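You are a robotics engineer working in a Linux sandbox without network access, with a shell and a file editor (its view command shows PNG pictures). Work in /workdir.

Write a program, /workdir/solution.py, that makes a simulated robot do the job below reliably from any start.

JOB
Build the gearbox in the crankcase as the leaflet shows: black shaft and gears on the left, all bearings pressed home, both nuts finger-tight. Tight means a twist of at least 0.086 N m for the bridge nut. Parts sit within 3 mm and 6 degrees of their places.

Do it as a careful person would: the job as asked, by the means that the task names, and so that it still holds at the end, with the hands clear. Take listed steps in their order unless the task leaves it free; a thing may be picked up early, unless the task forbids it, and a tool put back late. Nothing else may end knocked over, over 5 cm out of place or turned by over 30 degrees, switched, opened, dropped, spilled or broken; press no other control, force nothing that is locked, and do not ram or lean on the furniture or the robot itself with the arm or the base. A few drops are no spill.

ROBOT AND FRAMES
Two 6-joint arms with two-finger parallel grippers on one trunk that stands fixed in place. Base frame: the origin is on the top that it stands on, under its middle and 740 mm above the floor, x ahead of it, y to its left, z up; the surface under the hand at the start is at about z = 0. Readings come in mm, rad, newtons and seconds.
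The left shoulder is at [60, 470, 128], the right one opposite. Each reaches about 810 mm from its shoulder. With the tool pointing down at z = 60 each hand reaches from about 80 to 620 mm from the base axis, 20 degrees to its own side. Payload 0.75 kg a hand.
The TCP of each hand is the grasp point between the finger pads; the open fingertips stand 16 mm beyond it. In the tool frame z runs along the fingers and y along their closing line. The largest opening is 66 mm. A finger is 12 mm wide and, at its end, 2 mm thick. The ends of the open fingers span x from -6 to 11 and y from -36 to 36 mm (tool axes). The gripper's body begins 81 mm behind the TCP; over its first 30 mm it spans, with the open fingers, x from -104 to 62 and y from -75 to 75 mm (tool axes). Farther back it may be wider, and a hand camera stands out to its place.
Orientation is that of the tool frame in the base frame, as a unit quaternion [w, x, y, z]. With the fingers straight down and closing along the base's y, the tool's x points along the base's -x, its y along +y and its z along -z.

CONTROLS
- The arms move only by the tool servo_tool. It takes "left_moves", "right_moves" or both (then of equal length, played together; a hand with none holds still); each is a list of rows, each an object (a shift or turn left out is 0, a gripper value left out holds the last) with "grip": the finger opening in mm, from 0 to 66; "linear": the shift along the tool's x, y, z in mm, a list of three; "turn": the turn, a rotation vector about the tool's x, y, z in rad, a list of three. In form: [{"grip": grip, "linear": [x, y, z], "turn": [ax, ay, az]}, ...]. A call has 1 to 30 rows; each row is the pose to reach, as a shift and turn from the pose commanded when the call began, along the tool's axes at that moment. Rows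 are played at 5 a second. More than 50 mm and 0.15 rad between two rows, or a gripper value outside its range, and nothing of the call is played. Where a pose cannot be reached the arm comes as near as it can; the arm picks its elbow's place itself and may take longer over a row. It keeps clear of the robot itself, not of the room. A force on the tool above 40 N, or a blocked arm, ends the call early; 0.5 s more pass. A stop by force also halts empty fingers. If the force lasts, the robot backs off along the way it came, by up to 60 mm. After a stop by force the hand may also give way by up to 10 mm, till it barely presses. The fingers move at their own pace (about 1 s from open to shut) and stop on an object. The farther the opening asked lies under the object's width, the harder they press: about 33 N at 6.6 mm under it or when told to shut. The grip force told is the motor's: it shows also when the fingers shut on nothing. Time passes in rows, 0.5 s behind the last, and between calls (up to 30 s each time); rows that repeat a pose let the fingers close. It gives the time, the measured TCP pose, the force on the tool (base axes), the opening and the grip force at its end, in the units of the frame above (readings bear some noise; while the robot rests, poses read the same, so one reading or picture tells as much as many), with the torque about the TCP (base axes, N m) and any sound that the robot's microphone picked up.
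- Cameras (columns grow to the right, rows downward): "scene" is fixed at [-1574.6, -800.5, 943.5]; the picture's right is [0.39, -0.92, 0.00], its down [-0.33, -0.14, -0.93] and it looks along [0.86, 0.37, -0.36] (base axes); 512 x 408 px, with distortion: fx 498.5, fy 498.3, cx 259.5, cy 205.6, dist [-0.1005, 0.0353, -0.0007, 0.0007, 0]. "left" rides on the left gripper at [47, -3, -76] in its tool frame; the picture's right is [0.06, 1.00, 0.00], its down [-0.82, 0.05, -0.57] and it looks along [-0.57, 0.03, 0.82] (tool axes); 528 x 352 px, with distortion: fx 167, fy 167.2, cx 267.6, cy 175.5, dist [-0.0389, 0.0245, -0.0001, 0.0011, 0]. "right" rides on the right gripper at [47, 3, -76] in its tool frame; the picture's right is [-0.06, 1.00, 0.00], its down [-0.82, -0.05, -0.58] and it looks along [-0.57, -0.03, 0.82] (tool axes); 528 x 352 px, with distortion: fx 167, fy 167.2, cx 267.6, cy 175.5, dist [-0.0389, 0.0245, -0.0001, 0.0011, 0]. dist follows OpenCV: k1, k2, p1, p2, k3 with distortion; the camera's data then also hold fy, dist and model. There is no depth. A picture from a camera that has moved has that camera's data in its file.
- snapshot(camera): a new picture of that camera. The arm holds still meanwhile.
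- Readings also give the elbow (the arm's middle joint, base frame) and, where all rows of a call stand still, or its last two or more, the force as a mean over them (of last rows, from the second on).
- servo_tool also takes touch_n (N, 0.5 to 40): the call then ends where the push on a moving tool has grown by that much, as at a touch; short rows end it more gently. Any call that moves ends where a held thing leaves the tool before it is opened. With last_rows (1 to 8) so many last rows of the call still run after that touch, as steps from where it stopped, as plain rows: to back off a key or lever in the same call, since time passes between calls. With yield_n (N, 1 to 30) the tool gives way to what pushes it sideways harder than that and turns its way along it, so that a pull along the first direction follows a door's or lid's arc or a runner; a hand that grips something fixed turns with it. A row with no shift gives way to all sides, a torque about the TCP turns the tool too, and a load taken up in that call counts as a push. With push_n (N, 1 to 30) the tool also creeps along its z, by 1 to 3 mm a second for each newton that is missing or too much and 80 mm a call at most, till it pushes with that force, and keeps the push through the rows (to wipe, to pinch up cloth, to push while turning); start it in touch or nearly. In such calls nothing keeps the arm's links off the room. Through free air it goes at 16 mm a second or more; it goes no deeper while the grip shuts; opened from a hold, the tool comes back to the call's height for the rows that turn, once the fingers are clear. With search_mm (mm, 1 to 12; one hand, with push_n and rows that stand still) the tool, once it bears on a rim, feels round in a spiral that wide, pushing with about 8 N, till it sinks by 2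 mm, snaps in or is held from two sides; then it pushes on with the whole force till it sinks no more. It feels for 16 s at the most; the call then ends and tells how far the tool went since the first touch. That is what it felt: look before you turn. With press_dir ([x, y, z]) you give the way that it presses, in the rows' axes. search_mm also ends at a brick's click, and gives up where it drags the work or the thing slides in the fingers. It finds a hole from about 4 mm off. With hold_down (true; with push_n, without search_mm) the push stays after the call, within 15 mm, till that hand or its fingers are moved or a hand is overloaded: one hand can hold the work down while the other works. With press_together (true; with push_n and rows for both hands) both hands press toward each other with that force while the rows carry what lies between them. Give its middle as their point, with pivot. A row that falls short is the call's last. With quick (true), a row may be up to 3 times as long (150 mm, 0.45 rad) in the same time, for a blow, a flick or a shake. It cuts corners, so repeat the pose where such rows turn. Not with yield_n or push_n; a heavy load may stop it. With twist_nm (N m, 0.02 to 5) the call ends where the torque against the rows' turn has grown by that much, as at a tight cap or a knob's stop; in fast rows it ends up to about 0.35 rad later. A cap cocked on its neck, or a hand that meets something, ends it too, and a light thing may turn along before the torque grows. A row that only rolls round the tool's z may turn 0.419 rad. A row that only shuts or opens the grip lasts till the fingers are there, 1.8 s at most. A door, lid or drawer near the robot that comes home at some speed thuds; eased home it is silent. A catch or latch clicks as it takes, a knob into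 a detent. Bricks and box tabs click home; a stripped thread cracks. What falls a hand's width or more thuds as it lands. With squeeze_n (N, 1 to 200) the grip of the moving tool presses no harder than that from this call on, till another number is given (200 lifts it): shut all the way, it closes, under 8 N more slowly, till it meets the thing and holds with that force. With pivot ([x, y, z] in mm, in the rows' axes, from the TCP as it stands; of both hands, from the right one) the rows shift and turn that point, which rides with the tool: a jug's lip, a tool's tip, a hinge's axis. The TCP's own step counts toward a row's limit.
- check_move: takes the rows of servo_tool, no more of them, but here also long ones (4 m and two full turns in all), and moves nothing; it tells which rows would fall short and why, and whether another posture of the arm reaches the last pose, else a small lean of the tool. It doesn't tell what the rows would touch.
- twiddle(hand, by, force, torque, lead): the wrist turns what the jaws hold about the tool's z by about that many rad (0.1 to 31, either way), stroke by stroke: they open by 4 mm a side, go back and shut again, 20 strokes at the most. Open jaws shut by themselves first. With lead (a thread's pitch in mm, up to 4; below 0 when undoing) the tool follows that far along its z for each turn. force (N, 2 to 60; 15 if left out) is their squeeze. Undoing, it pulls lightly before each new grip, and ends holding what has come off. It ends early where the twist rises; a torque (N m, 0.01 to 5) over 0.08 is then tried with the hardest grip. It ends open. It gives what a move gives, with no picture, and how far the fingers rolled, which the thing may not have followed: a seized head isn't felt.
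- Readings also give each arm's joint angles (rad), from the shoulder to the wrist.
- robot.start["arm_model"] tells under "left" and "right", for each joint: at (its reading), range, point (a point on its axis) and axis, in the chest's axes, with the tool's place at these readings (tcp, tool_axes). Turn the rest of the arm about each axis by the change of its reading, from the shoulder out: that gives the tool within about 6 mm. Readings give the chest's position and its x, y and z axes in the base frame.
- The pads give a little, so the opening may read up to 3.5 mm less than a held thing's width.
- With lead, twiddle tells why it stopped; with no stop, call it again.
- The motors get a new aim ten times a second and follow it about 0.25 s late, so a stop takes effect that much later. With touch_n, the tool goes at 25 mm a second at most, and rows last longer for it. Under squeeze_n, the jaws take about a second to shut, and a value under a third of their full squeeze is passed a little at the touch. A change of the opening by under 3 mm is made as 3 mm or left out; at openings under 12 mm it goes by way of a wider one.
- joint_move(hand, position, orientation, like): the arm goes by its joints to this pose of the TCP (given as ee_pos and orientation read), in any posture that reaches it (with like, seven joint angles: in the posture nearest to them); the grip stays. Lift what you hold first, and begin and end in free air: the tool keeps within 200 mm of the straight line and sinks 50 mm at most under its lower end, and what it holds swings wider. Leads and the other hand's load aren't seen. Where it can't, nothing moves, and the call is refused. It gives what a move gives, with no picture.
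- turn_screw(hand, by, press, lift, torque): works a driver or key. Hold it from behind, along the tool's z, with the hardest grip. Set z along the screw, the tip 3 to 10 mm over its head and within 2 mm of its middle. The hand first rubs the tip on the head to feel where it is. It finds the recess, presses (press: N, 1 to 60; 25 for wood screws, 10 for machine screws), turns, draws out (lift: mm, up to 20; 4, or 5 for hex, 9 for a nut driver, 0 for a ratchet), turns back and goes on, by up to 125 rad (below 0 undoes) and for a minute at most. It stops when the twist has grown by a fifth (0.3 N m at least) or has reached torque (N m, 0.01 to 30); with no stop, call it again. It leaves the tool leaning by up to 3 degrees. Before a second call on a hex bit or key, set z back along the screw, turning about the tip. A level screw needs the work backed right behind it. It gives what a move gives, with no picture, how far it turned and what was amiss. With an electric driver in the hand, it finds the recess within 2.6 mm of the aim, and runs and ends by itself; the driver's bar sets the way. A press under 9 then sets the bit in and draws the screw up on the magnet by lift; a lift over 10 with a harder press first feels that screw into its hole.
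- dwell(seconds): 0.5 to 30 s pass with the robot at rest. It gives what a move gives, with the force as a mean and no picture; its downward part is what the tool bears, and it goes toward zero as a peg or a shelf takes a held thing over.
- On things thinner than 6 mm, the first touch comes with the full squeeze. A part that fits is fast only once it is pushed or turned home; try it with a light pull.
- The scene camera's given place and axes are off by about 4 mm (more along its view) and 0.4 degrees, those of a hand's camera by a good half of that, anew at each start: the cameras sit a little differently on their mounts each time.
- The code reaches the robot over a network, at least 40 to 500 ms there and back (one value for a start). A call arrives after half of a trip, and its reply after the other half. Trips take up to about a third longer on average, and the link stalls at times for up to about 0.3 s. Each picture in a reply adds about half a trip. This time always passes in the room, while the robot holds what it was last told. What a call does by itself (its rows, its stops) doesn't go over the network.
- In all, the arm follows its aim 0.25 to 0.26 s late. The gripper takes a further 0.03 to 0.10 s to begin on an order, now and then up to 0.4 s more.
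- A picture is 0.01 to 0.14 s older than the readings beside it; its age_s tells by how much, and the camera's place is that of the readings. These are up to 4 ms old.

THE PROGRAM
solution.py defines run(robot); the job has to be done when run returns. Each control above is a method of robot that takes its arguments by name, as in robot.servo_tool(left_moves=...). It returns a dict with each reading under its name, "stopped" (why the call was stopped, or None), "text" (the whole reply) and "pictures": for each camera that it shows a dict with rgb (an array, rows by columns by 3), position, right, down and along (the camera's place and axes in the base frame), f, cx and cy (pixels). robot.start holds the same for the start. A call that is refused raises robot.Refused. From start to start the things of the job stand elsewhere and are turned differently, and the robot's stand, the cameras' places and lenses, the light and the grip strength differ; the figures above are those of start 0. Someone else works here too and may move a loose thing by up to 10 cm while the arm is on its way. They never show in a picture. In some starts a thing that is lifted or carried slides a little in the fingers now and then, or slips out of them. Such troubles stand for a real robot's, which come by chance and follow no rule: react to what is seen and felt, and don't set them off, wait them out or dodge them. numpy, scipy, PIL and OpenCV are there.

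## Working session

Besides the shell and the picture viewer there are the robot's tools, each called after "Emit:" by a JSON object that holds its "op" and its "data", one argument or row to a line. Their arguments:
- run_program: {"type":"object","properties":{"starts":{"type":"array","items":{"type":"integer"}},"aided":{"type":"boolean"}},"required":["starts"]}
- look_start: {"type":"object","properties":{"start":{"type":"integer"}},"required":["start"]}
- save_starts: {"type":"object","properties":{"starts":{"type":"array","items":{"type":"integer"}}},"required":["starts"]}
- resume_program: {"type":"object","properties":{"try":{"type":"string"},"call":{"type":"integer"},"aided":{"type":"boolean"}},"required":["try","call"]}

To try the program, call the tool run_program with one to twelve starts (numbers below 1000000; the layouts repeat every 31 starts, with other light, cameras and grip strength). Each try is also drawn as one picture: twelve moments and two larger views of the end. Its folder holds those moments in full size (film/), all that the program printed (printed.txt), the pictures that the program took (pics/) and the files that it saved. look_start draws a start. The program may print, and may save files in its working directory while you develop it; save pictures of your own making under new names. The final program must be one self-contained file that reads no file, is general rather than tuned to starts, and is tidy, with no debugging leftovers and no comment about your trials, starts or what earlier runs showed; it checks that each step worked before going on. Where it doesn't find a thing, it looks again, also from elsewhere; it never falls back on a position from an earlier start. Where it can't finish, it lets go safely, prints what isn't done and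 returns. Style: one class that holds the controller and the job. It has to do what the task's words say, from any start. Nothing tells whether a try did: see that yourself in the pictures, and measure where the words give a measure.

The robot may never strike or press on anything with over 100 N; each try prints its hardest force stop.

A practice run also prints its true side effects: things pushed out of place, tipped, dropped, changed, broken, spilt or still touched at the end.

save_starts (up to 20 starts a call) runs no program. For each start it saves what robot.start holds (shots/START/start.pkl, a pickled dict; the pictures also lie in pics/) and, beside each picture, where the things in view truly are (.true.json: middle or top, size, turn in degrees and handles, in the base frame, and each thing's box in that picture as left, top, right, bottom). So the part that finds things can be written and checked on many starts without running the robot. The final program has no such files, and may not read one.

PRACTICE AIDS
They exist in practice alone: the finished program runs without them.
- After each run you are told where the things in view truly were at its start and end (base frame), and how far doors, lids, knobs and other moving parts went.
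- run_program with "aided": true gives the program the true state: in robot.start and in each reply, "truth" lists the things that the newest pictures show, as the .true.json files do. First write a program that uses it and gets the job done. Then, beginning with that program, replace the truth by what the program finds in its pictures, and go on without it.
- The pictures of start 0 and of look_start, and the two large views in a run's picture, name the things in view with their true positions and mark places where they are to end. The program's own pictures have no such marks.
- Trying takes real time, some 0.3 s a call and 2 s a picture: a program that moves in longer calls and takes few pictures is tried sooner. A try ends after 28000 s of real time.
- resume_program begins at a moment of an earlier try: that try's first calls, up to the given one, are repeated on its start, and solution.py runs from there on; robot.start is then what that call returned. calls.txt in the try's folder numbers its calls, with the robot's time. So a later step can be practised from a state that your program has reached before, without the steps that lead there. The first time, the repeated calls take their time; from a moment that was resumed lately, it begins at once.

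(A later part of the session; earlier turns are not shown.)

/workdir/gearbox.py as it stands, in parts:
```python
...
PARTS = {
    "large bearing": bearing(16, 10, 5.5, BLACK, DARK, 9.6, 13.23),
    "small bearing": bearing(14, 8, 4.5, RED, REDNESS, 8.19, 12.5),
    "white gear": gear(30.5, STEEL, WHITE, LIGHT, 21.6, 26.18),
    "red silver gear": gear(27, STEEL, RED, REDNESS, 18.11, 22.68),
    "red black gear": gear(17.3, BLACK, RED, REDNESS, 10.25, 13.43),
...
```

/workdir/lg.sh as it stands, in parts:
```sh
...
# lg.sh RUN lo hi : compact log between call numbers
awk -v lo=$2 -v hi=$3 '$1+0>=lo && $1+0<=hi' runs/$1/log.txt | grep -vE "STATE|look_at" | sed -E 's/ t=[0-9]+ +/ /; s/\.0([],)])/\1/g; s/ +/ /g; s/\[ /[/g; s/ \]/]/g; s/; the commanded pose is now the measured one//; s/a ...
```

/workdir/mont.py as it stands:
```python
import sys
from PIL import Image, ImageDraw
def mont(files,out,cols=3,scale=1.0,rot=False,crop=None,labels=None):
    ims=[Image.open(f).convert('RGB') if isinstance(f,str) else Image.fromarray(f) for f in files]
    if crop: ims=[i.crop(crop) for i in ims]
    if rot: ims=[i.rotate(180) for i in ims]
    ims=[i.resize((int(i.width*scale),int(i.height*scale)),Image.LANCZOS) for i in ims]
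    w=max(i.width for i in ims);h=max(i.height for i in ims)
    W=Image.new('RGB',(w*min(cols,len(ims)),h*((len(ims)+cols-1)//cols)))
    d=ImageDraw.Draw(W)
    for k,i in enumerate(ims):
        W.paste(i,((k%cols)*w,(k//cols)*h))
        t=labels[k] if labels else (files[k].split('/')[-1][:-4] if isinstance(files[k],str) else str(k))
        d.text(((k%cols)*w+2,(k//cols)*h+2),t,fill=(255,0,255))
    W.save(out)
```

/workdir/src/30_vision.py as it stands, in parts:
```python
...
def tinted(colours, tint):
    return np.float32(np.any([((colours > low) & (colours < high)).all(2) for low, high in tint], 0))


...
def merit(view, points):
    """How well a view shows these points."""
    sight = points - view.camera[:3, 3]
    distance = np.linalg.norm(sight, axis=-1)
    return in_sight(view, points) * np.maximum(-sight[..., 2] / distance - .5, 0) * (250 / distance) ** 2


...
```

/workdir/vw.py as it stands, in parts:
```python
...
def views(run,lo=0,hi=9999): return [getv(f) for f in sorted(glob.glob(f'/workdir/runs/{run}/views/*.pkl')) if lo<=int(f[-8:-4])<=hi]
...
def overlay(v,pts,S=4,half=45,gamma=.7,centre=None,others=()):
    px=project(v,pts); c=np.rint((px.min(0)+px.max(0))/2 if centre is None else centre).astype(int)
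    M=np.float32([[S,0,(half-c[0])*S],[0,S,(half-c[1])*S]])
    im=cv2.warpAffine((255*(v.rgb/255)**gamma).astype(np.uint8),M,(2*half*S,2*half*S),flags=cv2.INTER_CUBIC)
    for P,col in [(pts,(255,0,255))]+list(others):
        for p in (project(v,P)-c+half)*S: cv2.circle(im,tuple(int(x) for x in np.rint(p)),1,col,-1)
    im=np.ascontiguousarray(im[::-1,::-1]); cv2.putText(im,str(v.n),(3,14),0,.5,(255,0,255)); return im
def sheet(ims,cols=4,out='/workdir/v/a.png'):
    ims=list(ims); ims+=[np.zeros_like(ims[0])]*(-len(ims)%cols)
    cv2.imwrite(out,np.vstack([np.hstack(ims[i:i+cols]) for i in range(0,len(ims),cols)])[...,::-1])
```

Emit:
{"op": "run_program", "data": {
  "starts": [124,125,126,127,128,130,131,133,134,136,138,142],
  "aided": true
}}

```text
start 124: the simulator could not run this start; take another

start 125: the program ran to its end; ended at 2015 s after 528 calls; force stops 0; side effects: none; picture: runs/059_start125/film.png
truly, at the start (base frame, mm): main shaft middle [392.0, 263.0, 42.0], turned 76.0 degrees; output shaft middle [430.0, 75.0, 56.0], turned -93.0 degrees; white ringed silver gear middle [223.0, -298.0, 6.0], turned -30.0 degrees; red ringed black gear middle [138.0, 159.0, 6.0], turned 148.0 degrees; red ringed silver gear middle [386.0, -227.0, 6.0], turned 167.0 degrees; yellow ringed black gear middle [177.0, 318.0, 6.0], turned -81.0 degrees; yellow ringed silver gear middle [98.0, -72.0, 6.0], turned -90.0 degrees; blue ringed black gear middle [123.0, 64.0, 6.0], turned 171.0 degrees; blue ringed silver gear middle [251.0, -418.0, 6.0], turned 129.0 degrees; brass spacer middle [428.0, 323.0, 4.0], turned -95.0 degrees; brass spacer middle [382.0, 363.0, 4.0], turned 3.0 degrees; bearing bridge middle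 [530.0, -347.0, 5.0], turned -155.0 degrees; front sprocket middle [199.0, -547.0, 6.0], turned -92.0 degrees; large bearing middle [238.0, 119.0, 5.0], turned -27.0 degrees; large bearing middle [317.0, 187.0, 5.0], turned -96.0 degrees; small bearing middle [315.0, 126.0, 4.0], turned -117.0 degrees
truly, at the end (base frame, mm): main shaft middle [392.0, 263.0, 42.0], turned 76.0 degrees; output shaft middle [156.0, -58.0, 9.0], turned 26.0 degrees; white ringed silver gear middle [223.0, -298.0, 6.0], turned -30.0 degrees; red ringed black gear middle [138.0, 159.0, 6.0], turned 148.0 degrees; red ringed silver gear middle [386.0, -227.0, 6.0], turned 167.0 degrees; yellow ringed black gear middle [177.0, 318.0, 6.0], turned -81.0 degrees; yellow ringed silver gear middle [98.0, -72.0, 6.0], turned -90.0 degrees; blue ringed black gear middle [123.0, 64.0, 6.0], turned 171.0 degrees; blue ringed silver gear middle [251.0, -418.0, 6.0], turned 129.0 degrees; brass spacer middle [428.0, 323.0, 4.0], turned -95.0 degrees; brass spacer middle [382.0, 363.0, 4.0], turned 3.0 degrees; bearing bridge middle [530.0, -347.0, 5.0], turned -155.0 degrees; front sprocket middle [199.0, -547.0, 6.0], turned -92.0 degrees; large bearing middle [276.0, -29.0, 35.0], turned 20.0 degrees; large bearing middle [276.0, -71.0, 35.0], turned -142.0 degrees; small bearing middle [315.0, 126.0, 4.0], turned -117.0 degrees
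Trouble: the output shaft slipped in the fingers.
Trouble: the output shaft had to be laid down anew.
Trouble: the fingers could not get round the output shaft.
Trouble: the output shaft is not where it was.
py", line 1188, in shift
    return self.play(arm, [*via, start + lead, angles + load + lead], **options)
           ~~~~~~~~~^^^^^^^^^^^^^^^^^^^^^^^^^^^^^^^^^^^^^^^^^^^^^^^^^^^^^^^^^^^^
  File "/workdir/gearbox.py", line 1159, in play
    stopped = self.call("servo_tool", **{arm.side + "_moves": rows}, **options)
  File "/workdir/inj2.py", line 16, in call
    return Dev.call(s,control,**k)
           ~~~~~~~~^^^^^^^^^^^^^^^
  File "/workdir/dev.py", line 16, in call
    if s.robot.t>s.cap: raise SystemExit('time cap')
                        ^^^^^^^^^^^^^^^^^^^^^^^^^^^^
SystemExit: time cap

start 126: the program ran to its end; ended at 1038 s after 384 calls; force stops 0; side effects: none; picture: runs/059_start126/film.png
truly, at the start (base frame, mm): main shaft middle [565.0, 411.0, 42.0], turned -143.0 degrees; output shaft middle [412.0, 331.0, 56.0], turned -88.0 degrees; white ringed silver gear middle [234.0, -130.0, 6.0], turned -73.0 degrees; red ringed black gear middle [171.0, 328.0, 6.0], turned 68.0 degrees; red ringed silver gear middle [335.0, -2.0, 6.0], turned -151.0 degrees; yellow ringed black gear middle [112.0, 337.0, 6.0], turned 1.0 degrees; yellow ringed silver gear middle [128.0, -18.0, 6.0], turned 145.0 degrees; blue ringed black gear middle [178.0, 167.0, 6.0], turned -73.0 degrees; blue ringed silver gear middle [255.0, -239.0, 6.0], turned -49.0 degrees; brass spacer middle [412.0, 465.0, 4.0], turned 101.0 degrees; brass spacer middle [361.0, 470.0, 4.0], turned 2.0 degrees; bearing bridge middle [441.0, -205.0, 5.0],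 turned 39.0 degrees; front sprocket middle [144.0, -260.0, 6.0], turned 107.0 degrees; large bearing middle [253.0, 312.0, 5.0], turned 114.0 degrees; large bearing middle [332.0, 329.0, 5.0], turned -164.0 degrees; small bearing middle [317.0, 417.0, 4.0], turned -158.0 degrees
truly, at the end (base frame, mm): main shaft middle [276.0, 170.0, 73.0], turned -178.0 degrees; output shaft middle [276.0, 129.0, 80.0], turned -157.0 degrees; white ringed silver gear middle [234.0, -130.0, 6.0], turned -73.0 degrees; red ringed black gear middle [171.0, 328.0, 6.0], turned 68.0 degrees; red ringed silver gear middle [335.0, -2.0, 6.0], turned -151.0 degrees; yellow ringed black gear middle [112.0, 337.0, 6.0], turned 1.0 degrees; yellow ringed silver gear middle [128.0, -18.0, 6.0], turned 145.0 degrees; blue ringed black gear middle [178.0, 167.0, 6.0], turned -73.0 degrees; blue ringed silver gear middle [255.0, -239.0, 6.0], turned -49.0 degrees; bearing bridge middle [441.0, -205.0, 5.0], turned 39.0 degrees; front sprocket middle [144.0, -260.0, 6.0], turned 107.0 degrees; large bearing middle [276.0, 171.0, 35.0], turned 7.0 degrees; large bearing middle [276.0, 129.0, 35.0], turned -179.0 degrees; small bearing middle [317.0, 417.0, 4.0], turned -158.0 degrees; bridge nut middle [328.0, -180.0, 5.0], turned 19.0 degrees; small bearing middle [384.0, 594.0, 4.0], turned -82.0 degrees
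Trouble: the large bearing does not go in.
Trouble: the output shaft slipped in the fingers.
Trouble: the output shaft had to be laid down anew.
Trouble: the main shaft slipped in the fingers.
Traceback (most recent call last):
  File "/workdir/dev.py", line 71, in go
    try: job.run()
         ~~~~~~~^^
  File "/workdir/gearbox.py", line 2115, in run
    while steps and self.attempt(self.fit, steps[0]):
                    ~~~~~~~~~~~~^^^^^^^^^^^^^^^^^^^^
  File "/workdir/inj2.py", line 28, in attempt
    if action.__name__=='fit' and a[0].name==s.stop_after: raise SystemExit('stop')
                                                           ^^^^^^^^^^^^^^^^^^^^^^^^
SystemExit: stop

start 127: the simulator could not run this start; take another

start 128: the program ran to its end; ended at 2003 s after 724 calls; force stops 0; side effects: none; picture: runs/059_start128/film.png
truly, at the start (base frame, mm): main shaft middle [342.0, 293.0, 17.0], turned -79.0 degrees; output shaft middle [434.0, 242.0, 56.0], turned -84.0 degrees; white ringed silver gear middle [138.0, -14.0, 6.0], turned -20.0 degrees; red ringed black gear middle [150.0, 351.0, 6.0], turned 170.0 degrees; red ringed silver gear middle [425.0, -40.0, 6.0], turned -31.0 degrees; yellow ringed black gear middle [197.0, 580.0, 6.0], turned 93.0 degrees; yellow ringed silver gear middle [338.0, -6.0, 6.0], turned -87.0 degrees; blue ringed black gear middle [85.0, 265.0, 6.0], turned -136.0 degrees; blue ringed silver gear middle [224.0, -66.0, 6.0], turned -77.0 degrees; brass spacer middle [336.0, 641.0, 4.0], turned -102.0 degrees; brass spacer middle [517.0, 514.0, 4.0], turned 38.0 degrees; bearing bridge middle [503.0, -238.0, 5.0], turned 119.0 degrees; front sprocket middle [145.0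, 91.0, 6.0], turned -103.0 degrees; large bearing middle [316.0, 294.0, 5.0], turned -122.0 degrees; large bearing middle [292.0, 360.0, 5.0], turned 144.0 degrees; small bearing middle [290.0, 431.0, 4.0], turned 55.0 degrees
truly, at the end (base frame, mm): main shaft middle [276.0, 171.0, 73.0], turned -66.0 degrees; output shaft middle [276.0, 129.0, 80.0], turned -49.0 degrees; white ringed silver gear middle [138.0, -14.0, 6.0], turned -20.0 degrees; red ringed silver gear middle [425.0, -40.0, 6.0], turned -31.0 degrees; yellow ringed silver gear middle [338.0, -6.0, 6.0], turned -87.0 degrees; blue ringed black gear middle [85.0, 265.0, 6.0], turned -136.0 degrees; blue ringed silver gear middle [224.0, -66.0, 6.0], turned -77.0 degrees; bearing bridge middle [503.0, -238.0, 5.0], turned 119.0 degrees; front sprocket middle [145.0, 91.0, 6.0], turned -103.0 degrees; large bearing middle [276.0, 171.0, 35.0], turned 103.0 degrees; large bearing middle [276.0, 129.0, 35.0], turned 66.0 degrees; bridge nut middle [278.0, -156.0, 5.0], turned 166.0 degrees; bridge nut middle [331.0, -251.0, 5.0], turned -87.0 degrees; shaft board middle [430.0, 276.0, 8.0], turned -85.0 degrees; leaflet middle [598.0, 147.0, 133.0], turned -86.0 degrees; box of nitrile gloves middle [656.0, -380.0, 33.0], turned -95.0 degrees
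Trouble: the large bearing slipped in the fingers.
Trouble: the fingers could not get round the large bearing.
Trouble: the large bearing does not go in.
Trouble: the output shaft slipped in the fingers.
Trouble: the output shaft had to be laid down anew.
Trouble: the main shaft slipped in the fingers.
Traceback (most recent call last):
  File "/workdir/dev.py", line 71, in go
    try: job.run()
         ~~~~~~~^^
  File "/workdir/gearbox.py", line 2115, in run
    while steps and self.attempt(self.fit, steps[0]):
                    ~~~~~~~~~~~~^^^^^^^^^^^^^^^^^^^^
  File "/workdir/inj2.py", line 28, in attempt
    if action.__name__=='fit' and a[0].name==s.stop_after: raise SystemExit('stop')
                                                           ^^^^^^^^^^^^^^^^^^^^^^^^
SystemExit: stop

start 130: the program ran to its end; ended at 2022 s after 486 calls; force stops 0; side effects: none; picture: runs/059_start130/film.png
truly, at the start (base frame, mm): main shaft middle [338.0, 130.0, 42.0], turned 59.0 degrees; output shaft middle [436.0, 142.0, 56.0], turned -78.0 degrees; white ringed silver gear middle [199.0, -329.0, 6.0], turned -104.0 degrees; red ringed silver gear middle [382.0, -216.0, 6.0], turned -109.0 degrees; yellow ringed black gear middle [136.0, 322.0, 6.0], turned 27.0 degrees; yellow ringed silver gear middle [278.0, -243.0, 6.0], turned 169.0 degrees; blue ringed black gear middle [155.0, -75.0, 6.0], turned 56.0 degrees; blue ringed silver gear middle [216.0, -423.0, 6.0], turned -45.0 degrees; brass spacer middle [518.0, 346.0, 4.0], turned -175.0 degrees; bearing bridge middle [386.0, -446.0, 5.0], turned -88.0 degrees; front sprocket middle [127.0, -197.0, 6.0], turned 131.0 degrees; large bearing middle [237.0, 86.0, 5.0], turned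 171.0 degrees; large bearing middle [261.0, 238.0, 5.0], turned -84.0 degrees; small bearing middle [412.0, 270.0, 4.0], turned -87.0 degrees; bridge nut middle [264.0, -313.0, 5.0], turned 111.0 degrees; small bearing middle [341.0, 389.0, 4.0], turned 140.0 degrees
truly, at the end (base frame, mm): main shaft middle [338.0, 130.0, 42.0], turned 59.0 degrees; output shaft middle [335.0, -329.0, 9.0], turned -37.0 degrees; white ringed silver gear middle [199.0, -329.0, 6.0], turned -104.0 degrees; red ringed silver gear middle [382.0, -216.0, 6.0], turned -109.0 degrees; yellow ringed black gear middle [136.0, 322.0, 6.0], turned 27.0 degrees; yellow ringed silver gear middle [278.0, -243.0, 6.0], turned 169.0 degrees; blue ringed black gear middle [155.0, -75.0, 6.0], turned 56.0 degrees; blue ringed silver gear middle [216.0, -423.0, 6.0], turned -45.0 degrees; brass spacer middle [518.0, 346.0, 4.0], turned -175.0 degrees; bearing bridge middle [386.0, -446.0, 5.0], turned -88.0 degrees; front sprocket middle [127.0, -197.0, 6.0], turned 131.0 degrees; large bearing middle [276.0, -29.0, 35.0], turned -157.0 degrees; large bearing middle [276.0, -71.0, 35.0], turned -24.0 degrees; small bearing middle [412.0, 270.0, 4.0], turned -87.0 degrees; bridge nut middle [264.0, -313.0, 5.0], turned 111.0 degrees; small bearing middle [341.0, 389.0, 4.0], turned 140.0 degrees
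Trouble: the output shaft slipped in the fingers.
Trouble: the output shaft had to be laid down anew.
py", line 1188, in shift
    return self.play(arm, [*via, start + lead, angles + load + lead], **options)
           ~~~~~~~~~^^^^^^^^^^^^^^^^^^^^^^^^^^^^^^^^^^^^^^^^^^^^^^^^^^^^^^^^^^^^
  File "/workdir/gearbox.py", line 1159, in play
    stopped = self.call("servo_tool", **{arm.side + "_moves": rows}, **options)
  File "/workdir/inj2.py", line 16, in call
    return Dev.call(s,control,**k)
           ~~~~~~~~^^^^^^^^^^^^^^^
  File "/workdir/dev.py", line 16, in call
    if s.robot.t>s.cap: raise SystemExit('time cap')
                        ^^^^^^^^^^^^^^^^^^^^^^^^^^^^
SystemExit: time cap

start 131: the program ran to its end; ended at 2010 s after 491 calls; force stops 0; side effects: none; picture: runs/059_start131/film.png
truly, at the start (base frame, mm): main shaft middle [427.0, 387.0, 49.0], turned -109.0 degrees; output shaft middle [405.0, 320.0, 56.0], turned -109.0 degrees; white ringed silver gear middle [255.0, -113.0, 6.0], turned -100.0 degrees; red ringed black gear middle [235.0, 356.0, 6.0], turned 57.0 degrees; red ringed silver gear middle [439.0, 14.0, 6.0], turned 131.0 degrees; yellow ringed black gear middle [251.0, 546.0, 6.0], turned 176.0 degrees; yellow ringed silver gear middle [212.0, -13.0, 6.0], turned -67.0 degrees; blue ringed black gear middle [121.0, 296.0, 6.0], turned -53.0 degrees; blue ringed silver gear middle [167.0, -174.0, 6.0], turned -172.0 degrees; brass spacer middle [477.0, 503.0, 4.0], turned 61.0 degrees; bearing bridge middle [220.0, -355.0, 5.0], turned -176.0 degrees; front sprocket middle [541.0, -181.0, 6.0], turned -100.0 degrees; large bearing middle [308.0, 330.0, 5.0], turned -32.0 degrees; large bearing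 middle [265.0, 419.0, 5.0], turned -112.0 degrees; small bearing middle [321.0, 455.0, 4.0], turned 3.0 degrees; bridge nut middle [372.0, -176.0, 5.0], turned 149.0 degrees
truly, at the end (base frame, mm): main shaft middle [427.0, 387.0, 49.0], turned -109.0 degrees; output shaft middle [118.0, 126.0, 9.0], turned -150.0 degrees; white ringed silver gear middle [255.0, -113.0, 6.0], turned -100.0 degrees; red ringed black gear middle [235.0, 356.0, 6.0], turned 57.0 degrees; red ringed silver gear middle [439.0, 14.0, 6.0], turned 131.0 degrees; yellow ringed black gear middle [251.0, 546.0, 6.0], turned 176.0 degrees; yellow ringed silver gear middle [212.0, -13.0, 6.0], turned -67.0 degrees; blue ringed black gear middle [121.0, 296.0, 6.0], turned -53.0 degrees; blue ringed silver gear middle [167.0, -174.0, 6.0], turned -172.0 degrees; brass spacer middle [435.0, 252.0, 4.0], turned 10.0 degrees; brass spacer middle [477.0, 503.0, 4.0], turned 61.0 degrees; bearing bridge middle [220.0, -355.0, 5.0], turned -176.0 degrees; front sprocket middle [541.0, -181.0, 6.0], turned -100.0 degrees; small bearing middle [321.0, 455.0, 4.0], turned 3.0 degrees; bridge nut middle [372.0, -176.0, 5.0], turned 149.0 degrees; small bearing middle [441.0, 640.0, 4.0], turned -158.0 degrees
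Trouble: the output shaft slipped in the fingers.
Trouble: the fingers could not get round the output shaft.
Trouble: the output shaft could not be picked up.
Trouble: the output shaft had to be laid down anew.
Trouble: the output shaft is not where it was.
py", line 1188, in shift
    return self.play(arm, [*via, start + lead, angles + load + lead], **options)
           ~~~~~~~~~^^^^^^^^^^^^^^^^^^^^^^^^^^^^^^^^^^^^^^^^^^^^^^^^^^^^^^^^^^^^
  File "/workdir/gearbox.py", line 1159, in play
    stopped = self.call("servo_tool", **{arm.side + "_moves": rows}, **options)
  File "/workdir/inj2.py", line 16, in call
    return Dev.call(s,control,**k)
           ~~~~~~~~^^^^^^^^^^^^^^^
  File "/workdir/dev.py", line 16, in call
    if s.robot.t>s.cap: raise SystemExit('time cap')
                        ^^^^^^^^^^^^^^^^^^^^^^^^^^^^
SystemExit: time cap

start 133: the simulator could not run this start; take another

start 134: the simulator could not run this start; take another

start 136: the simulator could not run this start; take another

start 138: the simulator could not run this start; take another

start 142: the simulator could not run this start; take another
```

```bash
cd /workdir; ls -d runs/059*; for s in 124 127 133 134; do ls runs/059_start$s 2>/dev/null | head -20 | tr '\n' ' '; tail -2 runs/059_start$s/log.txt 2>/dev/null | cut -c1-200; done; free -m; tail -n +15 v/sv1.txt | cut -c1-190
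```

```text
runs/059_start124
runs/059_start125
runs/059_start126
runs/059_start127
runs/059_start128
runs/059_start130
runs/059_start131
runs/059_start133
runs/059_start134
runs/059_start136
runs/059_start138
runs/059_start142
log.txt pics printed.txt solution.py texts.txt views log.txt pics printed.txt solution.py texts.txt views log.txt pics printed.txt solution.py texts.txt views log.txt pics printed.txt solution.py texts.txt views                total        used        free      shared  buff/cache   available
Mem:            3984         418        3019          13         820        3565
Swap:              0           0           0
 14 (14) boar 1.34/0.85 brid 1.16/0.74 spro 1.46/0.00 main 1.27/0.51 outp 1.17/0.44 spac 1.22/0.49 nut 1.29/0.65 
 15 (15) boar 1.28/0.00 brid 1.33/0.69 spro 1.10/0.00 main 1.25/0.67 outp 1.21/0.43 spac 1.26/0.00 nut 1.35/0.73  WRONG blue silver gear [  17. -192.    6.] tilt   1 yaw   -0
 16 (16) boar 1.26/0.79 brid 1.34/0.75 spro 1.39/0.00 main 1.20/0.50 outp 1.05/0.55 spac 1.35/0.00 nut 1.19/0.86 
 17 (17) boar 1.30/0.67 brid 1.39/0.55 spro 1.40/0.00 main 1.19/0.49 outp 1.08/0.48 spac 1.12/0.00 nut 1.30/0.74 
 18 (18) boar 1.33/0.63 brid 1.32/0.77 spro 1.40/0.00 main 1.27/0.51 outp 1.14/0.42 spac 1.29/0.57 nut 1.27/0.78 
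 19 (19) boar 1.32/0.00 brid 1.32/0.77 spro 1.40/0.00 main 9.00/0.86 outp 1.07/0.42 spac 1.19/0.51 nut 1.10/0.79 ['main shaft']
 31 ( 0) boar 1.11/0.00 brid 1.33/0.74 spro 1.38/0.00 main 1.27/0.81 outp 1.18/0.46 spac 1.15/0.00 nut 1.25/0.78 
 32 ( 1) boar 1.32/0.86 brid 1.40/0.69 spro 1.11/0.00 main 1.30/0.50 outp 1.17/0.48 spac 1.45/0.00 nut 1.29/0.80 
 33 ( 2) boar 1.36/0.00 brid 1.42/0.68 spro 1.42/0.00 main 1.24/0.50 outp 1.11/0.45 spac 1.44/0.00 nut 1.22/0.69 
 34 ( 3) boar 1.29/0.61 brid 1.32/0.65 spro 1.14/0.00 main 1.25/0.52 outp 1.14/0.49 spac 1.04/0.00 nut 1.33/0.71 
 35 ( 4) boar 1.22/0.86 brid 1.26/0.68 spro 1.43/0.00 main 1.05/0.73 outp 1.03/0.61 spac 1.27/0.60 nut 1.42/0.73 
 36 ( 5) boar 1.23/0.89 brid 1.38/0.68 spro 1.42/0.00 main 1.26/0.46 outp 1.15/0.52 spac 1.14/0.45 nut 1.30/0.65 
 37 ( 6) boar 1.29/0.74 brid 1.39/0.69 spro 1.39/0.00 main 1.24/0.48 outp 1.13/0.50 spac 1.32/0.36 nut 1.30/0.74 
 38 ( 7) boar 1.28/0.70 brid 1.18/0.57 spro 0.95/0.00 main 1.22/0.47 outp 1.14/0.00 spac 1.02/0.00 nut 1.34/0.76 
 39 ( 8) boar 1.33/0.71 brid 1.27/0.67 spro 1.32/0.00 main 1.21/0.46 outp 1.09/0.54 spac 1.31/0.66 nut 1.38/0.74 
 40 ( 9) boar 1.31/0.00 brid 1.40/0.58 spro 1.24/0.00 main 1.18/0.55 outp 1.08/0.51 spac 1.21/0.51 nut 1.31/0.65 
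 41 (10) boar 1.30/0.73 brid 1.32/0.62 spro 1.44/0.00 main 1.26/0.48 outp 1.14/0.43 spac 1.12/0.00 nut 1.30/0.76 
 43 (12) boar 1.28/0.71 brid 1.27/0.53 spro 1.38/0.00 main 1.24/0.49 outp 1.11/0.43 spac 1.26/0.00 nut 1.37/0.87 
 44 (13) boar 1.20/1.08 brid 1.28/0.65 spro 1.35/0.00 main 1.22/0.48 outp 1.18/0.00 spac 1.24/0.00 nut 1.35/0.78 ['yellow black gear']
 45 (14) boar 1.34/0.79 brid 1.19/0.74 spro 1.44/0.00 main 1.27/0.47 outp 1.11/0.42 spac 1.12/0.48 nut 1.35/0.64 
 46 (15) boar 1.28/0.00 brid 1.31/0.63 spro 1.15/0.00 main 1.26/0.74 outp 1.19/0.45 spac 1.20/0.00 nut 1.38/0.50 ['blue silver gear']
 47 (16) boar 1.28/0.80 brid 1.34/0.78 spro 1.37/0.00 main 1.23/0.48 outp 1.10/0.43 spac 1.41/0.50 nut 1.25/0.93 
 48 (17) boar 1.30/0.69 brid 1.40/0.57 spro 1.38/0.00 main 1.22/0.53 outp 1.18/0.46 spac 1.17/0.51 nut 1.22/0.79 
 49 (18) boar 1.33/0.69 brid 1.31/0.77 spro 1.42/0.00 main 1.21/0.46 outp 1.13/0.54 spac 1.19/0.68 nut 1.26/0.73 
 50 (19) boar 1.32/0.00 brid 1.31/0.73 spro 1.40/0.00 main 9.00/0.82 outp 1.03/0.51 spac 1.23/0.00 nut 1.10/0.82 ['main shaft']
 62 ( 0) boar 1.14/0.00 brid 1.34/0.79 spro 1.36/0.00 main 1.28/0.84 outp 1.19/0.65 spac 1.16/0.00 nut 1.27/0.75 
 63 ( 1) boar 1.33/0.85 brid 1.38/0.63 spro 1.17/0.00 main 1.30/0.57 outp 1.17/0.48 spac 1.43/0.57 nut 1.30/0.81 
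 64 ( 2) boar 1.40/0.00 brid 1.42/0.70 spro 1.42/0.00 main 1.21/0.54 outp 1.20/0.54 spac 1.42/0.42 nut 1.25/0.69 
 65 ( 3) boar 1.29/0.00 brid 1.32/0.67 spro 1.12/0.00 main 1.19/0.55 outp 1.10/0.49 spac 0.94/0.00 nut 1.39/0.68 
 66 ( 4) boar 1.26/0.76 brid 1.21/0.70 spro 1.39/0.00 main 1.13/0.72 outp 1.10/0.46 spac 1.30/0.70 nut 1.42/0.88 
 67 ( 5) boar 1.23/1.01 brid 1.32/0.63 spro 1.39/0.00 main 1.15/0.46 outp 1.10/0.53 spac 1.23/0.54 nut 1.34/0.88 ['blue silver gear']
 68 ( 6) boar 1.27/0.89 brid 1.40/0.65 spro 1.42/0.00 main 1.18/0.60 outp 1.11/0.70 spac 1.36/0.00 nut 1.43/0.94 
 69 ( 7) boar 1.25/0.00 brid 1.16/0.62 spro 1.14/0.00 main 1.21/0.48 outp 1.18/0.00 spac 1.02/0.00 nut 1.42/0.68 
 70 ( 8) boar 1.28/0.68 brid 1.27/0.69 spro 1.32/0.00 main 1.10/0.47 outp 1.10/0.49 spac 1.41/0.65 nut 1.26/0.77 
 71 ( 9) boar 1.32/0.00 brid 1.37/0.57 spro 1.36/0.00 main 1.19/0.47 outp 1.12/0.50 spac 1.16/0.53 nut 1.33/0.69 
 72 (10) boar 1.33/0.71 brid 1.33/0.69 spro 1.42/0.00 main 1.24/0.47 outp 1.19/0.42 spac 1.11/0.00 nut 1.32/0.78 
 73 (11) boar 1.24/0.00 brid 1.33/0.78 spro 1.39/0.00 main 1.12/0.48 outp 1.14/0.00 spac 1.34/0.47 nut 1.41/0.78 
 74 (12) boar 1.30/0.80 brid 1.32/0.75 spro 1.43/0.00 main 1.24/0.47 outp 1.21/0.47 spac 1.18/0.00 nut 1.34/0.80 
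 75 (13) boar 1.16/1.04 brid 1.28/0.71 spro 1.35/0.00 main 1.22/0.48 outp 1.18/0.00 spac 1.35/0.00 nut 1.35/0.69 ['yellow black gear']
 76 (14) boar 1.35/0.91 brid 1.21/0.73 spro 1.40/0.00 main 1.25/0.48 outp 1.13/0.53 spac 1.10/0.53 nut 1.35/0.88 
 77 (15) boar 1.26/0.00 brid 1.32/0.66 spro 1.14/0.00 main 1.23/0.77 outp 1.21/0.42 spac 1.25/0.00 nut 1.28/0.68 ['blue silver gear']
 78 (16) boar 1.25/0.78 brid 1.34/0.77 spro 1.39/0.00 main 1.21/0.57 outp 1.09/0.43 spac 1.31/0.52 nut 1.22/0.86 
 79 (17) boar 1.32/0.66 brid 1.39/0.58 spro 1.41/0.00 main 1.18/0.50 outp 1.15/0.50 spac 1.24/0.00 nut 1.31/0.73 
 80 (18) boar 1.29/0.68 brid 1.32/0.75 spro 1.38/0.00 main 1.24/0.48 outp 1.13/0.41 spac 1.15/0.53 nut 1.30/0.75 
 81 (19) boar 1.31/0.00 brid 1.33/0.75 spro 1.41/0.00 main 9.00/0.85 outp 1.01/0.55 spac 1.24/0.48 nut 1.17/0.80 ['main shaft']
 93 ( 0) boar 1.17/0.00 brid 1.33/0.75 spro 1.39/0.00 main 1.27/0.83 outp 1.16/0.42 spac 1.21/0.00 nut 1.21/0.72 
 94 ( 1) boar 1.28/0.86 brid 1.39/0.75 spro 1.17/0.00 main 1.29/0.55 outp 1.14/0.53 spac 1.34/0.49 nut 1.19/0.77 
 95 ( 2) boar 1.39/0.00 brid 1.42/0.60 spro 1.44/0.00 main 1.18/0.52 outp 1.17/0.57 spac 1.43/0.47 nut 1.24/0.68 
 96 ( 3) boar 1.29/0.58 brid 1.32/0.67 spro 1.21/0.56 main 1.19/0.51 outp 1.13/0.48 spac 1.16/0.00 nut 1.30/0.77 ['yellow silver gear']
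 97 ( 4) boar 1.25/0.85 brid 1.25/0.70 spro 1.27/0.00 main 1.10/0.78 outp 1.13/0.51 spac 1.14/0.59 nut 1.44/0.78 
 98 ( 5) boar 1.22/0.00 brid 1.33/0.62 spro 1.44/0.00 main 1.23/0.48 outp 1.14/0.54 spac 1.19/0.59 nut 1.26/0.72 
 99 ( 6) boar 1.30/0.81 brid 1.40/0.75 spro 1.35/0.00 main 1.18/0.56 outp 1.08/0.52 spac 1.34/0.54 nut 1.45/0.84 
100 ( 7) boar 1.25/0.82 brid 1.21/0.69 spro 1.04/0.00 main 1.14/0.50 outp 1.20/0.00 spac 1.12/0.00 nut 1.35/0.72 
101 ( 8) boar 1.31/0.74 brid 1.25/0.72 spro 1.32/0.00 main 1.20/0.47 outp 1.13/0.60 spac 1.44/0.60 nut 1.33/0.79 
102 ( 9) boar 1.30/0.00 brid 1.39/0.60 spro 1.36/0.00 main 1.16/0.52 outp 1.09/0.53 spac 1.30/0.54 nut 1.32/0.63 
103 (10) boar 1.35/0.73 brid 1.32/0.67 spro 1.44/0.00 main 1.22/0.47 outp 1.14/0.48 spac 1.12/0.00 nut 1.32/0.76 
104 (11) boar 1.27/0.00 brid 1.34/0.73 spro 1.22/0.00 main 1.14/0.47 outp 1.11/0.00 spac 1.38/0.51 nut 1.45/0.85 
105 (12) boar 1.30/0.76 brid 1.30/0.60 spro 1.42/0.00 main 1.23/0.46 outp 1.11/0.46 spac 1.20/0.36 nut 1.34/0.69 
106 (13) boar 1.15/1.06 brid 1.28/0.64 spro 1.31/0.00 main 1.21/0.47 outp 1.20/0.00 spac 1.26/0.00 nut 1.41/0.64 ['yellow black gear']
107 (14) boar 1.35/0.89 brid 1.12/0.74 spro 1.43/0.00 main 1.23/0.48 outp 1.12/0.47 spac 1.10/0.44 nut 1.29/0.77 
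112 (19) boar 1.32/0.00 brid 1.32/0.72 spro 1.44/0.00 main 9.00/0.86 outp 1.03/0.46 spac 1.23/0.00 nut 1.27/0.88 ['main shaft']
```

```bash
cd /workdir && for s in 130 125; do echo == $s; sed -n '/INJECTED/,/Traceback/p' runs/059_start$s/log.txt | grep -vE "STATE|look_at" | sed -E 's/ +/ /g' | cut -c1-230 | head -34; done
```

```text
== 130
178 t=426 INJECTED output shaft at [ 51.5 39.5 128.5]
178 t=426 FAILURE the output shaft slipped in the fingers [([335.0, -31.0, 41.0], 97, -38.0)]
178 t=426 BEGIN fit output shaft -21
182 t=436 inspect None
185 t=442 inspect None
188 t=447 inspect None
191 t=454 inspect None
195 t=465 inspect None
195 t=465 scan output shaft 1
233 t=593 compare 203 ['output shaft [330.3 -31. 39.2] tilt 92 yaw -120'] TRUE [([335.0, -31.0, 41.0], 97, -38.0)]
233 t=593 take right output shaft [330.3 -31. 39.2] tilt 92 yaw -120 grip yaw -3.14 lean -1.60
243 t=623 width 16.0
243 t=623 put_down right output shaft [ 330. -330. 9.2] tilt 92 yaw -124
245 t=626 held [ 0.1 0.2 -0. ] [-0. -0. 0.2] mid [ 56.5 -278.1 47.2] [([332.0, -329.0, 48.0], 98, -45.0)]
247 t=631 sink to -0.2 of -0.5 [1.5 1.3 3.6] [0.1 0.1]
249 t=636 FAILURE the output shaft had to be laid down anew [([335.0, -329.0, 9.0], 92, -37.0)]
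249 t=636 BEGIN fit output shaft -21
249 t=636 scan output shaft 1
286 t=761 compare 256 [] TRUE [([335.0, -329.0, 9.0], 92, -37.0)]
297 t=793 strays 286 output shaft [ 330.3 -330. 45.4] 125 cpu 286 0.72 [ 332.6 -331.5 11.9] tilt 95 yaw 61 ; 0.68 [ 359. -238.4 54.8] tilt 32 yaw -104 ; 0.65 [ 332.4 -332.1 15.1] tilt 90 yaw -126 TRUE [([335.0, -329.0, 9.0], 92, -
308 t=855 strays 297 output shaft [ 332.6 -331.5 11.9] 18 cpu 22 0.78 [ 329.5 -330.3 13.3] tilt 85 yaw -124 ; 0.78 [ 332.9 -332.4 12.5] tilt 91 yaw 59 ; 0.49 [ 329.1 -330.4 42.6] tilt 154 yaw -119 TRUE [([335.0, -329.0, 9.0], 92, 
317 t=910 strays 308 output shaft [ 359. -238.4 54.8] 18 cpu 15 0.66 [ 359.8 -238.2 51.4] tilt 31 yaw -102 ; 0.66 [ 365.4 -256.3 62.4] tilt 149 yaw 56 ; 0.43 [ 360.5 -220.2 50. ] tilt 136 yaw -1 TRUE [([335.0, -329.0, 9.0], 92, -3
328 t=972 strays 317 output shaft [ 332.4 -332.1 15.1] 18 cpu 21 0.76 [ 329. -331. 13.7] tilt 86 yaw -124 ; 0.54 [ 330. -328.9 6.7] tilt 84 yaw 50 ; 0.44 [ 331.9 -329.7 41.6] tilt 150 yaw -125 TRUE [([335.0, -329.0, 9.0], 92, -37.
339 t=1034 strays 328 output shaft [316.5 -51.4 45.4] 125 cpu 287 0.76 [215.4 -74.7 39.7] tilt 77 yaw 88 ; 0.74 [ 371.5 -174. 55.7] tilt 144 yaw -62 ; 0.69 [ 379.2 -191.2 33.9] tilt 46 yaw 113 TRUE [([335.0, -329.0, 9.0], 92, -37.
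350 t=1095 strays 339 output shaft [215.4 -74.7 39.7] 18 cpu 17 0.77 [214. -75.5 37.5] tilt 88 yaw 92 ; 0.56 [233.3 -92.9 66.9] tilt 63 yaw -71 ; 0.53 [204.4 -63.3 44.9] tilt 91 yaw -93 TRUE [([335.0, -329.0, 9.0], 92, -37.0)]
359 t=1149 strays 350 output shaft [ 371.5 -174. 55.7] 18 cpu 17 0.65 [ 359.4 -177.2 60.3] tilt 145 yaw -86 ; 0.50 [ 377.7 -183. 49.6] tilt 42 yaw 109 ; 0.38 [ 357.1 -192.2 21.8] tilt 80 yaw 139 TRUE [([335.0, -329.0, 9.0], 92, -3
368 t=1203 strays 359 output shaft [ 379.2 -191.2 33.9] 18 cpu 18 0.68 [ 379.7 -191.9 37.1] tilt 44 yaw 111 ; 0.49 [ 362.1 -209.6 49.8] tilt 136 yaw -14 ; 0.34 [ 363. -198. 31.1] tilt 85 yaw -53 TRUE [([335.0, -329.0, 9.0], 92, -3
368 t=1203 scan output shaft 27
485 t=1986 strays 476 output shaft [ 320. -225. 45.4] 125 cpu 228 0.73 [ 332.8 -333.3 13.6] tilt 96 yaw -124 ; 0.66 [ 270.2 -166.3 41.1] tilt 93 yaw 179 ; 0.62 [ 277.3 -165.9 40.4] tilt 92 yaw 2 TRUE [([335.0, -329.0, 9.0], 92, -3
Traceback (most recent call last):
== 125
196 t=448 INJECTED output shaft at [ 24.1 13.8 104.6]
196 t=448 FAILURE the output shaft slipped in the fingers [([315.0, -58.0, 39.0], 92, -22.0)]
196 t=448 BEGIN fit output shaft -21
200 t=457 inspect None
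203 t=464 inspect None
206 t=469 inspect None
209 t=476 inspect None
213 t=487 inspect None
213 t=487 scan output shaft 1
251 t=606 compare 221 ['output shaft [314.5 -58.9 39.2] tilt 92 yaw -115'] TRUE [([315.0, -58.0, 39.0], 92, -22.0)]
251 t=606 take left output shaft [314.5 -58.9 39.2] tilt 92 yaw -115 grip yaw 0.00 lean 1.90
259 t=632 width 16.0
259 t=632 put_down left output shaft [150. -60. 9.2] tilt 92 yaw -74
261 t=636 held [-1.6 0.1 0.8] [-0.1 0.7 -0.1] mid [-124.6 -10.4 49.5] [([151.0, -61.0, 49.0], 92, 19.0)]
264 t=642 sink to 1.4 of -0.5 [-0.8 2.9 4.7] [0.5 0.1]
266 t=646 FAILURE the output shaft had to be laid down anew [([156.0, -58.0, 9.0], 92, 26.0)]
266 t=646 BEGIN fit output shaft -21
266 t=646 scan output shaft 1
280 t=705 strays 271 output shaft [410. 115.3 12.4] 18 cpu 16 0.61 [416.5 116. 8.6] tilt 89 yaw -97 ; 0.49 [406.9 106.5 45.7] tilt 55 yaw 101 ; 0.47 [414. 103.4 43.3] tilt 84 yaw -98 TRUE [([156.0, -58.0, 9.0], 92, 26.0)]
280 t=705 drag output shaft [410. 115.3 12.4] tilt 93 yaw -95
288 t=750 sink to -4.9 of -8.0 [-0.2 0.4 5.7] [ 0.5 -0.5]
290 t=756 FAILURE the fingers could not get round the output shaft [([156.0, -58.0, 9.0], 92, 26.0)]
290 t=756 BEGIN fit output shaft -21
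290 t=756 scan output shaft 1
329 t=890 compare 297 [] TRUE [([156.0, -58.0, 9.0], 92, 26.0)]
337 t=909 strays 329 output shaft [410. 115.3 45.4] 125 cpu 250 0.77 [501.5 147.4 8.4] tilt 92 yaw 96 ; 0.75 [509.1 26.4 7.6] tilt 93 yaw 96 ; 0.71 [500.6 146.7 10.3] tilt 94 yaw -88 TRUE [([156.0, -58.0, 9.0], 92, 26.0)]
344 t=959 strays 337 output shaft [501.5 147.4 8.4] 18 cpu 12 0.77 [501.5 147.6 7.7] tilt 91 yaw 96 ; 0.64 [502.1 147.2 8.1] tilt 96 yaw -89 ; 0.55 [502.6 149.5 44.7] tilt 21 yaw -90 TRUE [([156.0, -58.0, 9.0], 92, 26.0)]
348 t=998 strays 344 output shaft [509.1 26.4 7.6] 18 cpu 12 0.69 [509.3 26.1 7.8] tilt 91 yaw 96 ; 0.56 [509. 12.3 15.7] tilt 106 yaw -88 ; 0.55 [502.6 36.6 49.5] tilt 11 yaw -176 TRUE [([156.0, -58.0, 9.0], 92, 26.0)]
354 t=1046 strays 348 output shaft [500.6 146.7 10.3] 18 cpu 15 0.73 [502.1 147.7 8.2] tilt 92 yaw -90 ; 0.65 [501.6 147.5 7.8] tilt 91 yaw 96 ; 0.59 [510.8 131. 39.7] tilt 42 yaw 81 TRUE [([156.0, -58.0, 9.0], 92, 26.0)]
367 t=1115 strays 354 output shaft [320.9 -52.3 45.4] 125 cpu 294 0.65 [241.8 -53.1 90.3] tilt 148 yaw -153 ; 0.62 [365. -57. 80.] tilt 138 yaw -30 ; 0.61 [400.6 9.4 75.7] tilt 133 yaw 76 TRUE [([156.0, -58.0, 9.0], 92, 26.0)]
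378 t=1175 strays 367 output shaft [241.8 -53.1 90.3] 18 cpu 18 0.56 [243.2 -51.1 93.1] tilt 149 yaw -156 ; 0.50 [246.4 -59.2 66.7] tilt 50 yaw 158 ; 0.45 [246. -66.6 60.3] tilt 120 yaw 27 TRUE [([156.0, -58.0, 9.0], 92, 26.0)]
387 t=1231 strays 378 output shaft [365. -57. 80.] 18 cpu 18 0.65 [366.5 -58.6 83.8] tilt 140 yaw -27 ; 0.56 [375.1 -64.2 96.3] tilt 17 yaw 165 ; 0.50 [371.8 -61.2 83.4] tilt 141 yaw -173 TRUE [([156.0, -58.0, 9.0], 92, 26.0)]
403 t=1310 strays 387 output shaft [400.6 9.4 75.7] 18 cpu 20 0.63 [403.9 8.9 73.3] tilt 131 yaw 80 ; 0.54 [414.9 4.4 55.9] tilt 79 yaw -74 ; 0.53 [411.7 13.2 83.9] tilt 41 yaw 123 TRUE [([156.0, -58.0, 9.0], 92, 26.0)]
403 t=1310 scan output shaft 27
```

```bash
cd /workdir && for s in 124 127 133 134 136 138 142; do echo $s $(grep -c '###' runs/059_start$s/texts.txt) $(cat runs/059_start$s/printed.txt | head -c 200); done; dmesg 2>/dev/null | tail -5; cat > t_b3.py <<'EOF'
from vw import *
import sys
kind=PARTS['output shaft']; ims=[]
for run,lo,hi,P in(('059_start130',250,310,(331,-330,9)),('059_start125',267,272,(155,-60,9)),('059_start126',0,0,None)):
    for v in views(run,lo,hi):
        if P and merit(v,np.array(P))>.45 and len(ims)<18:
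            a=overlay(v,np.array([P],float),S=2,half=65); t=Record(**dict(vars(v),rgb=np.dstack([tinted(v.colours,kind.tint)*255]*3)))
            ims+=[a,overlay(t,np.array([P],float),S=2,half=65)]
sheet(ims,cols=6)
EOF
python3 t_b3.py
```

```text
124 89
127 91
133 89
134 89
136 89
138 95
142 89
```

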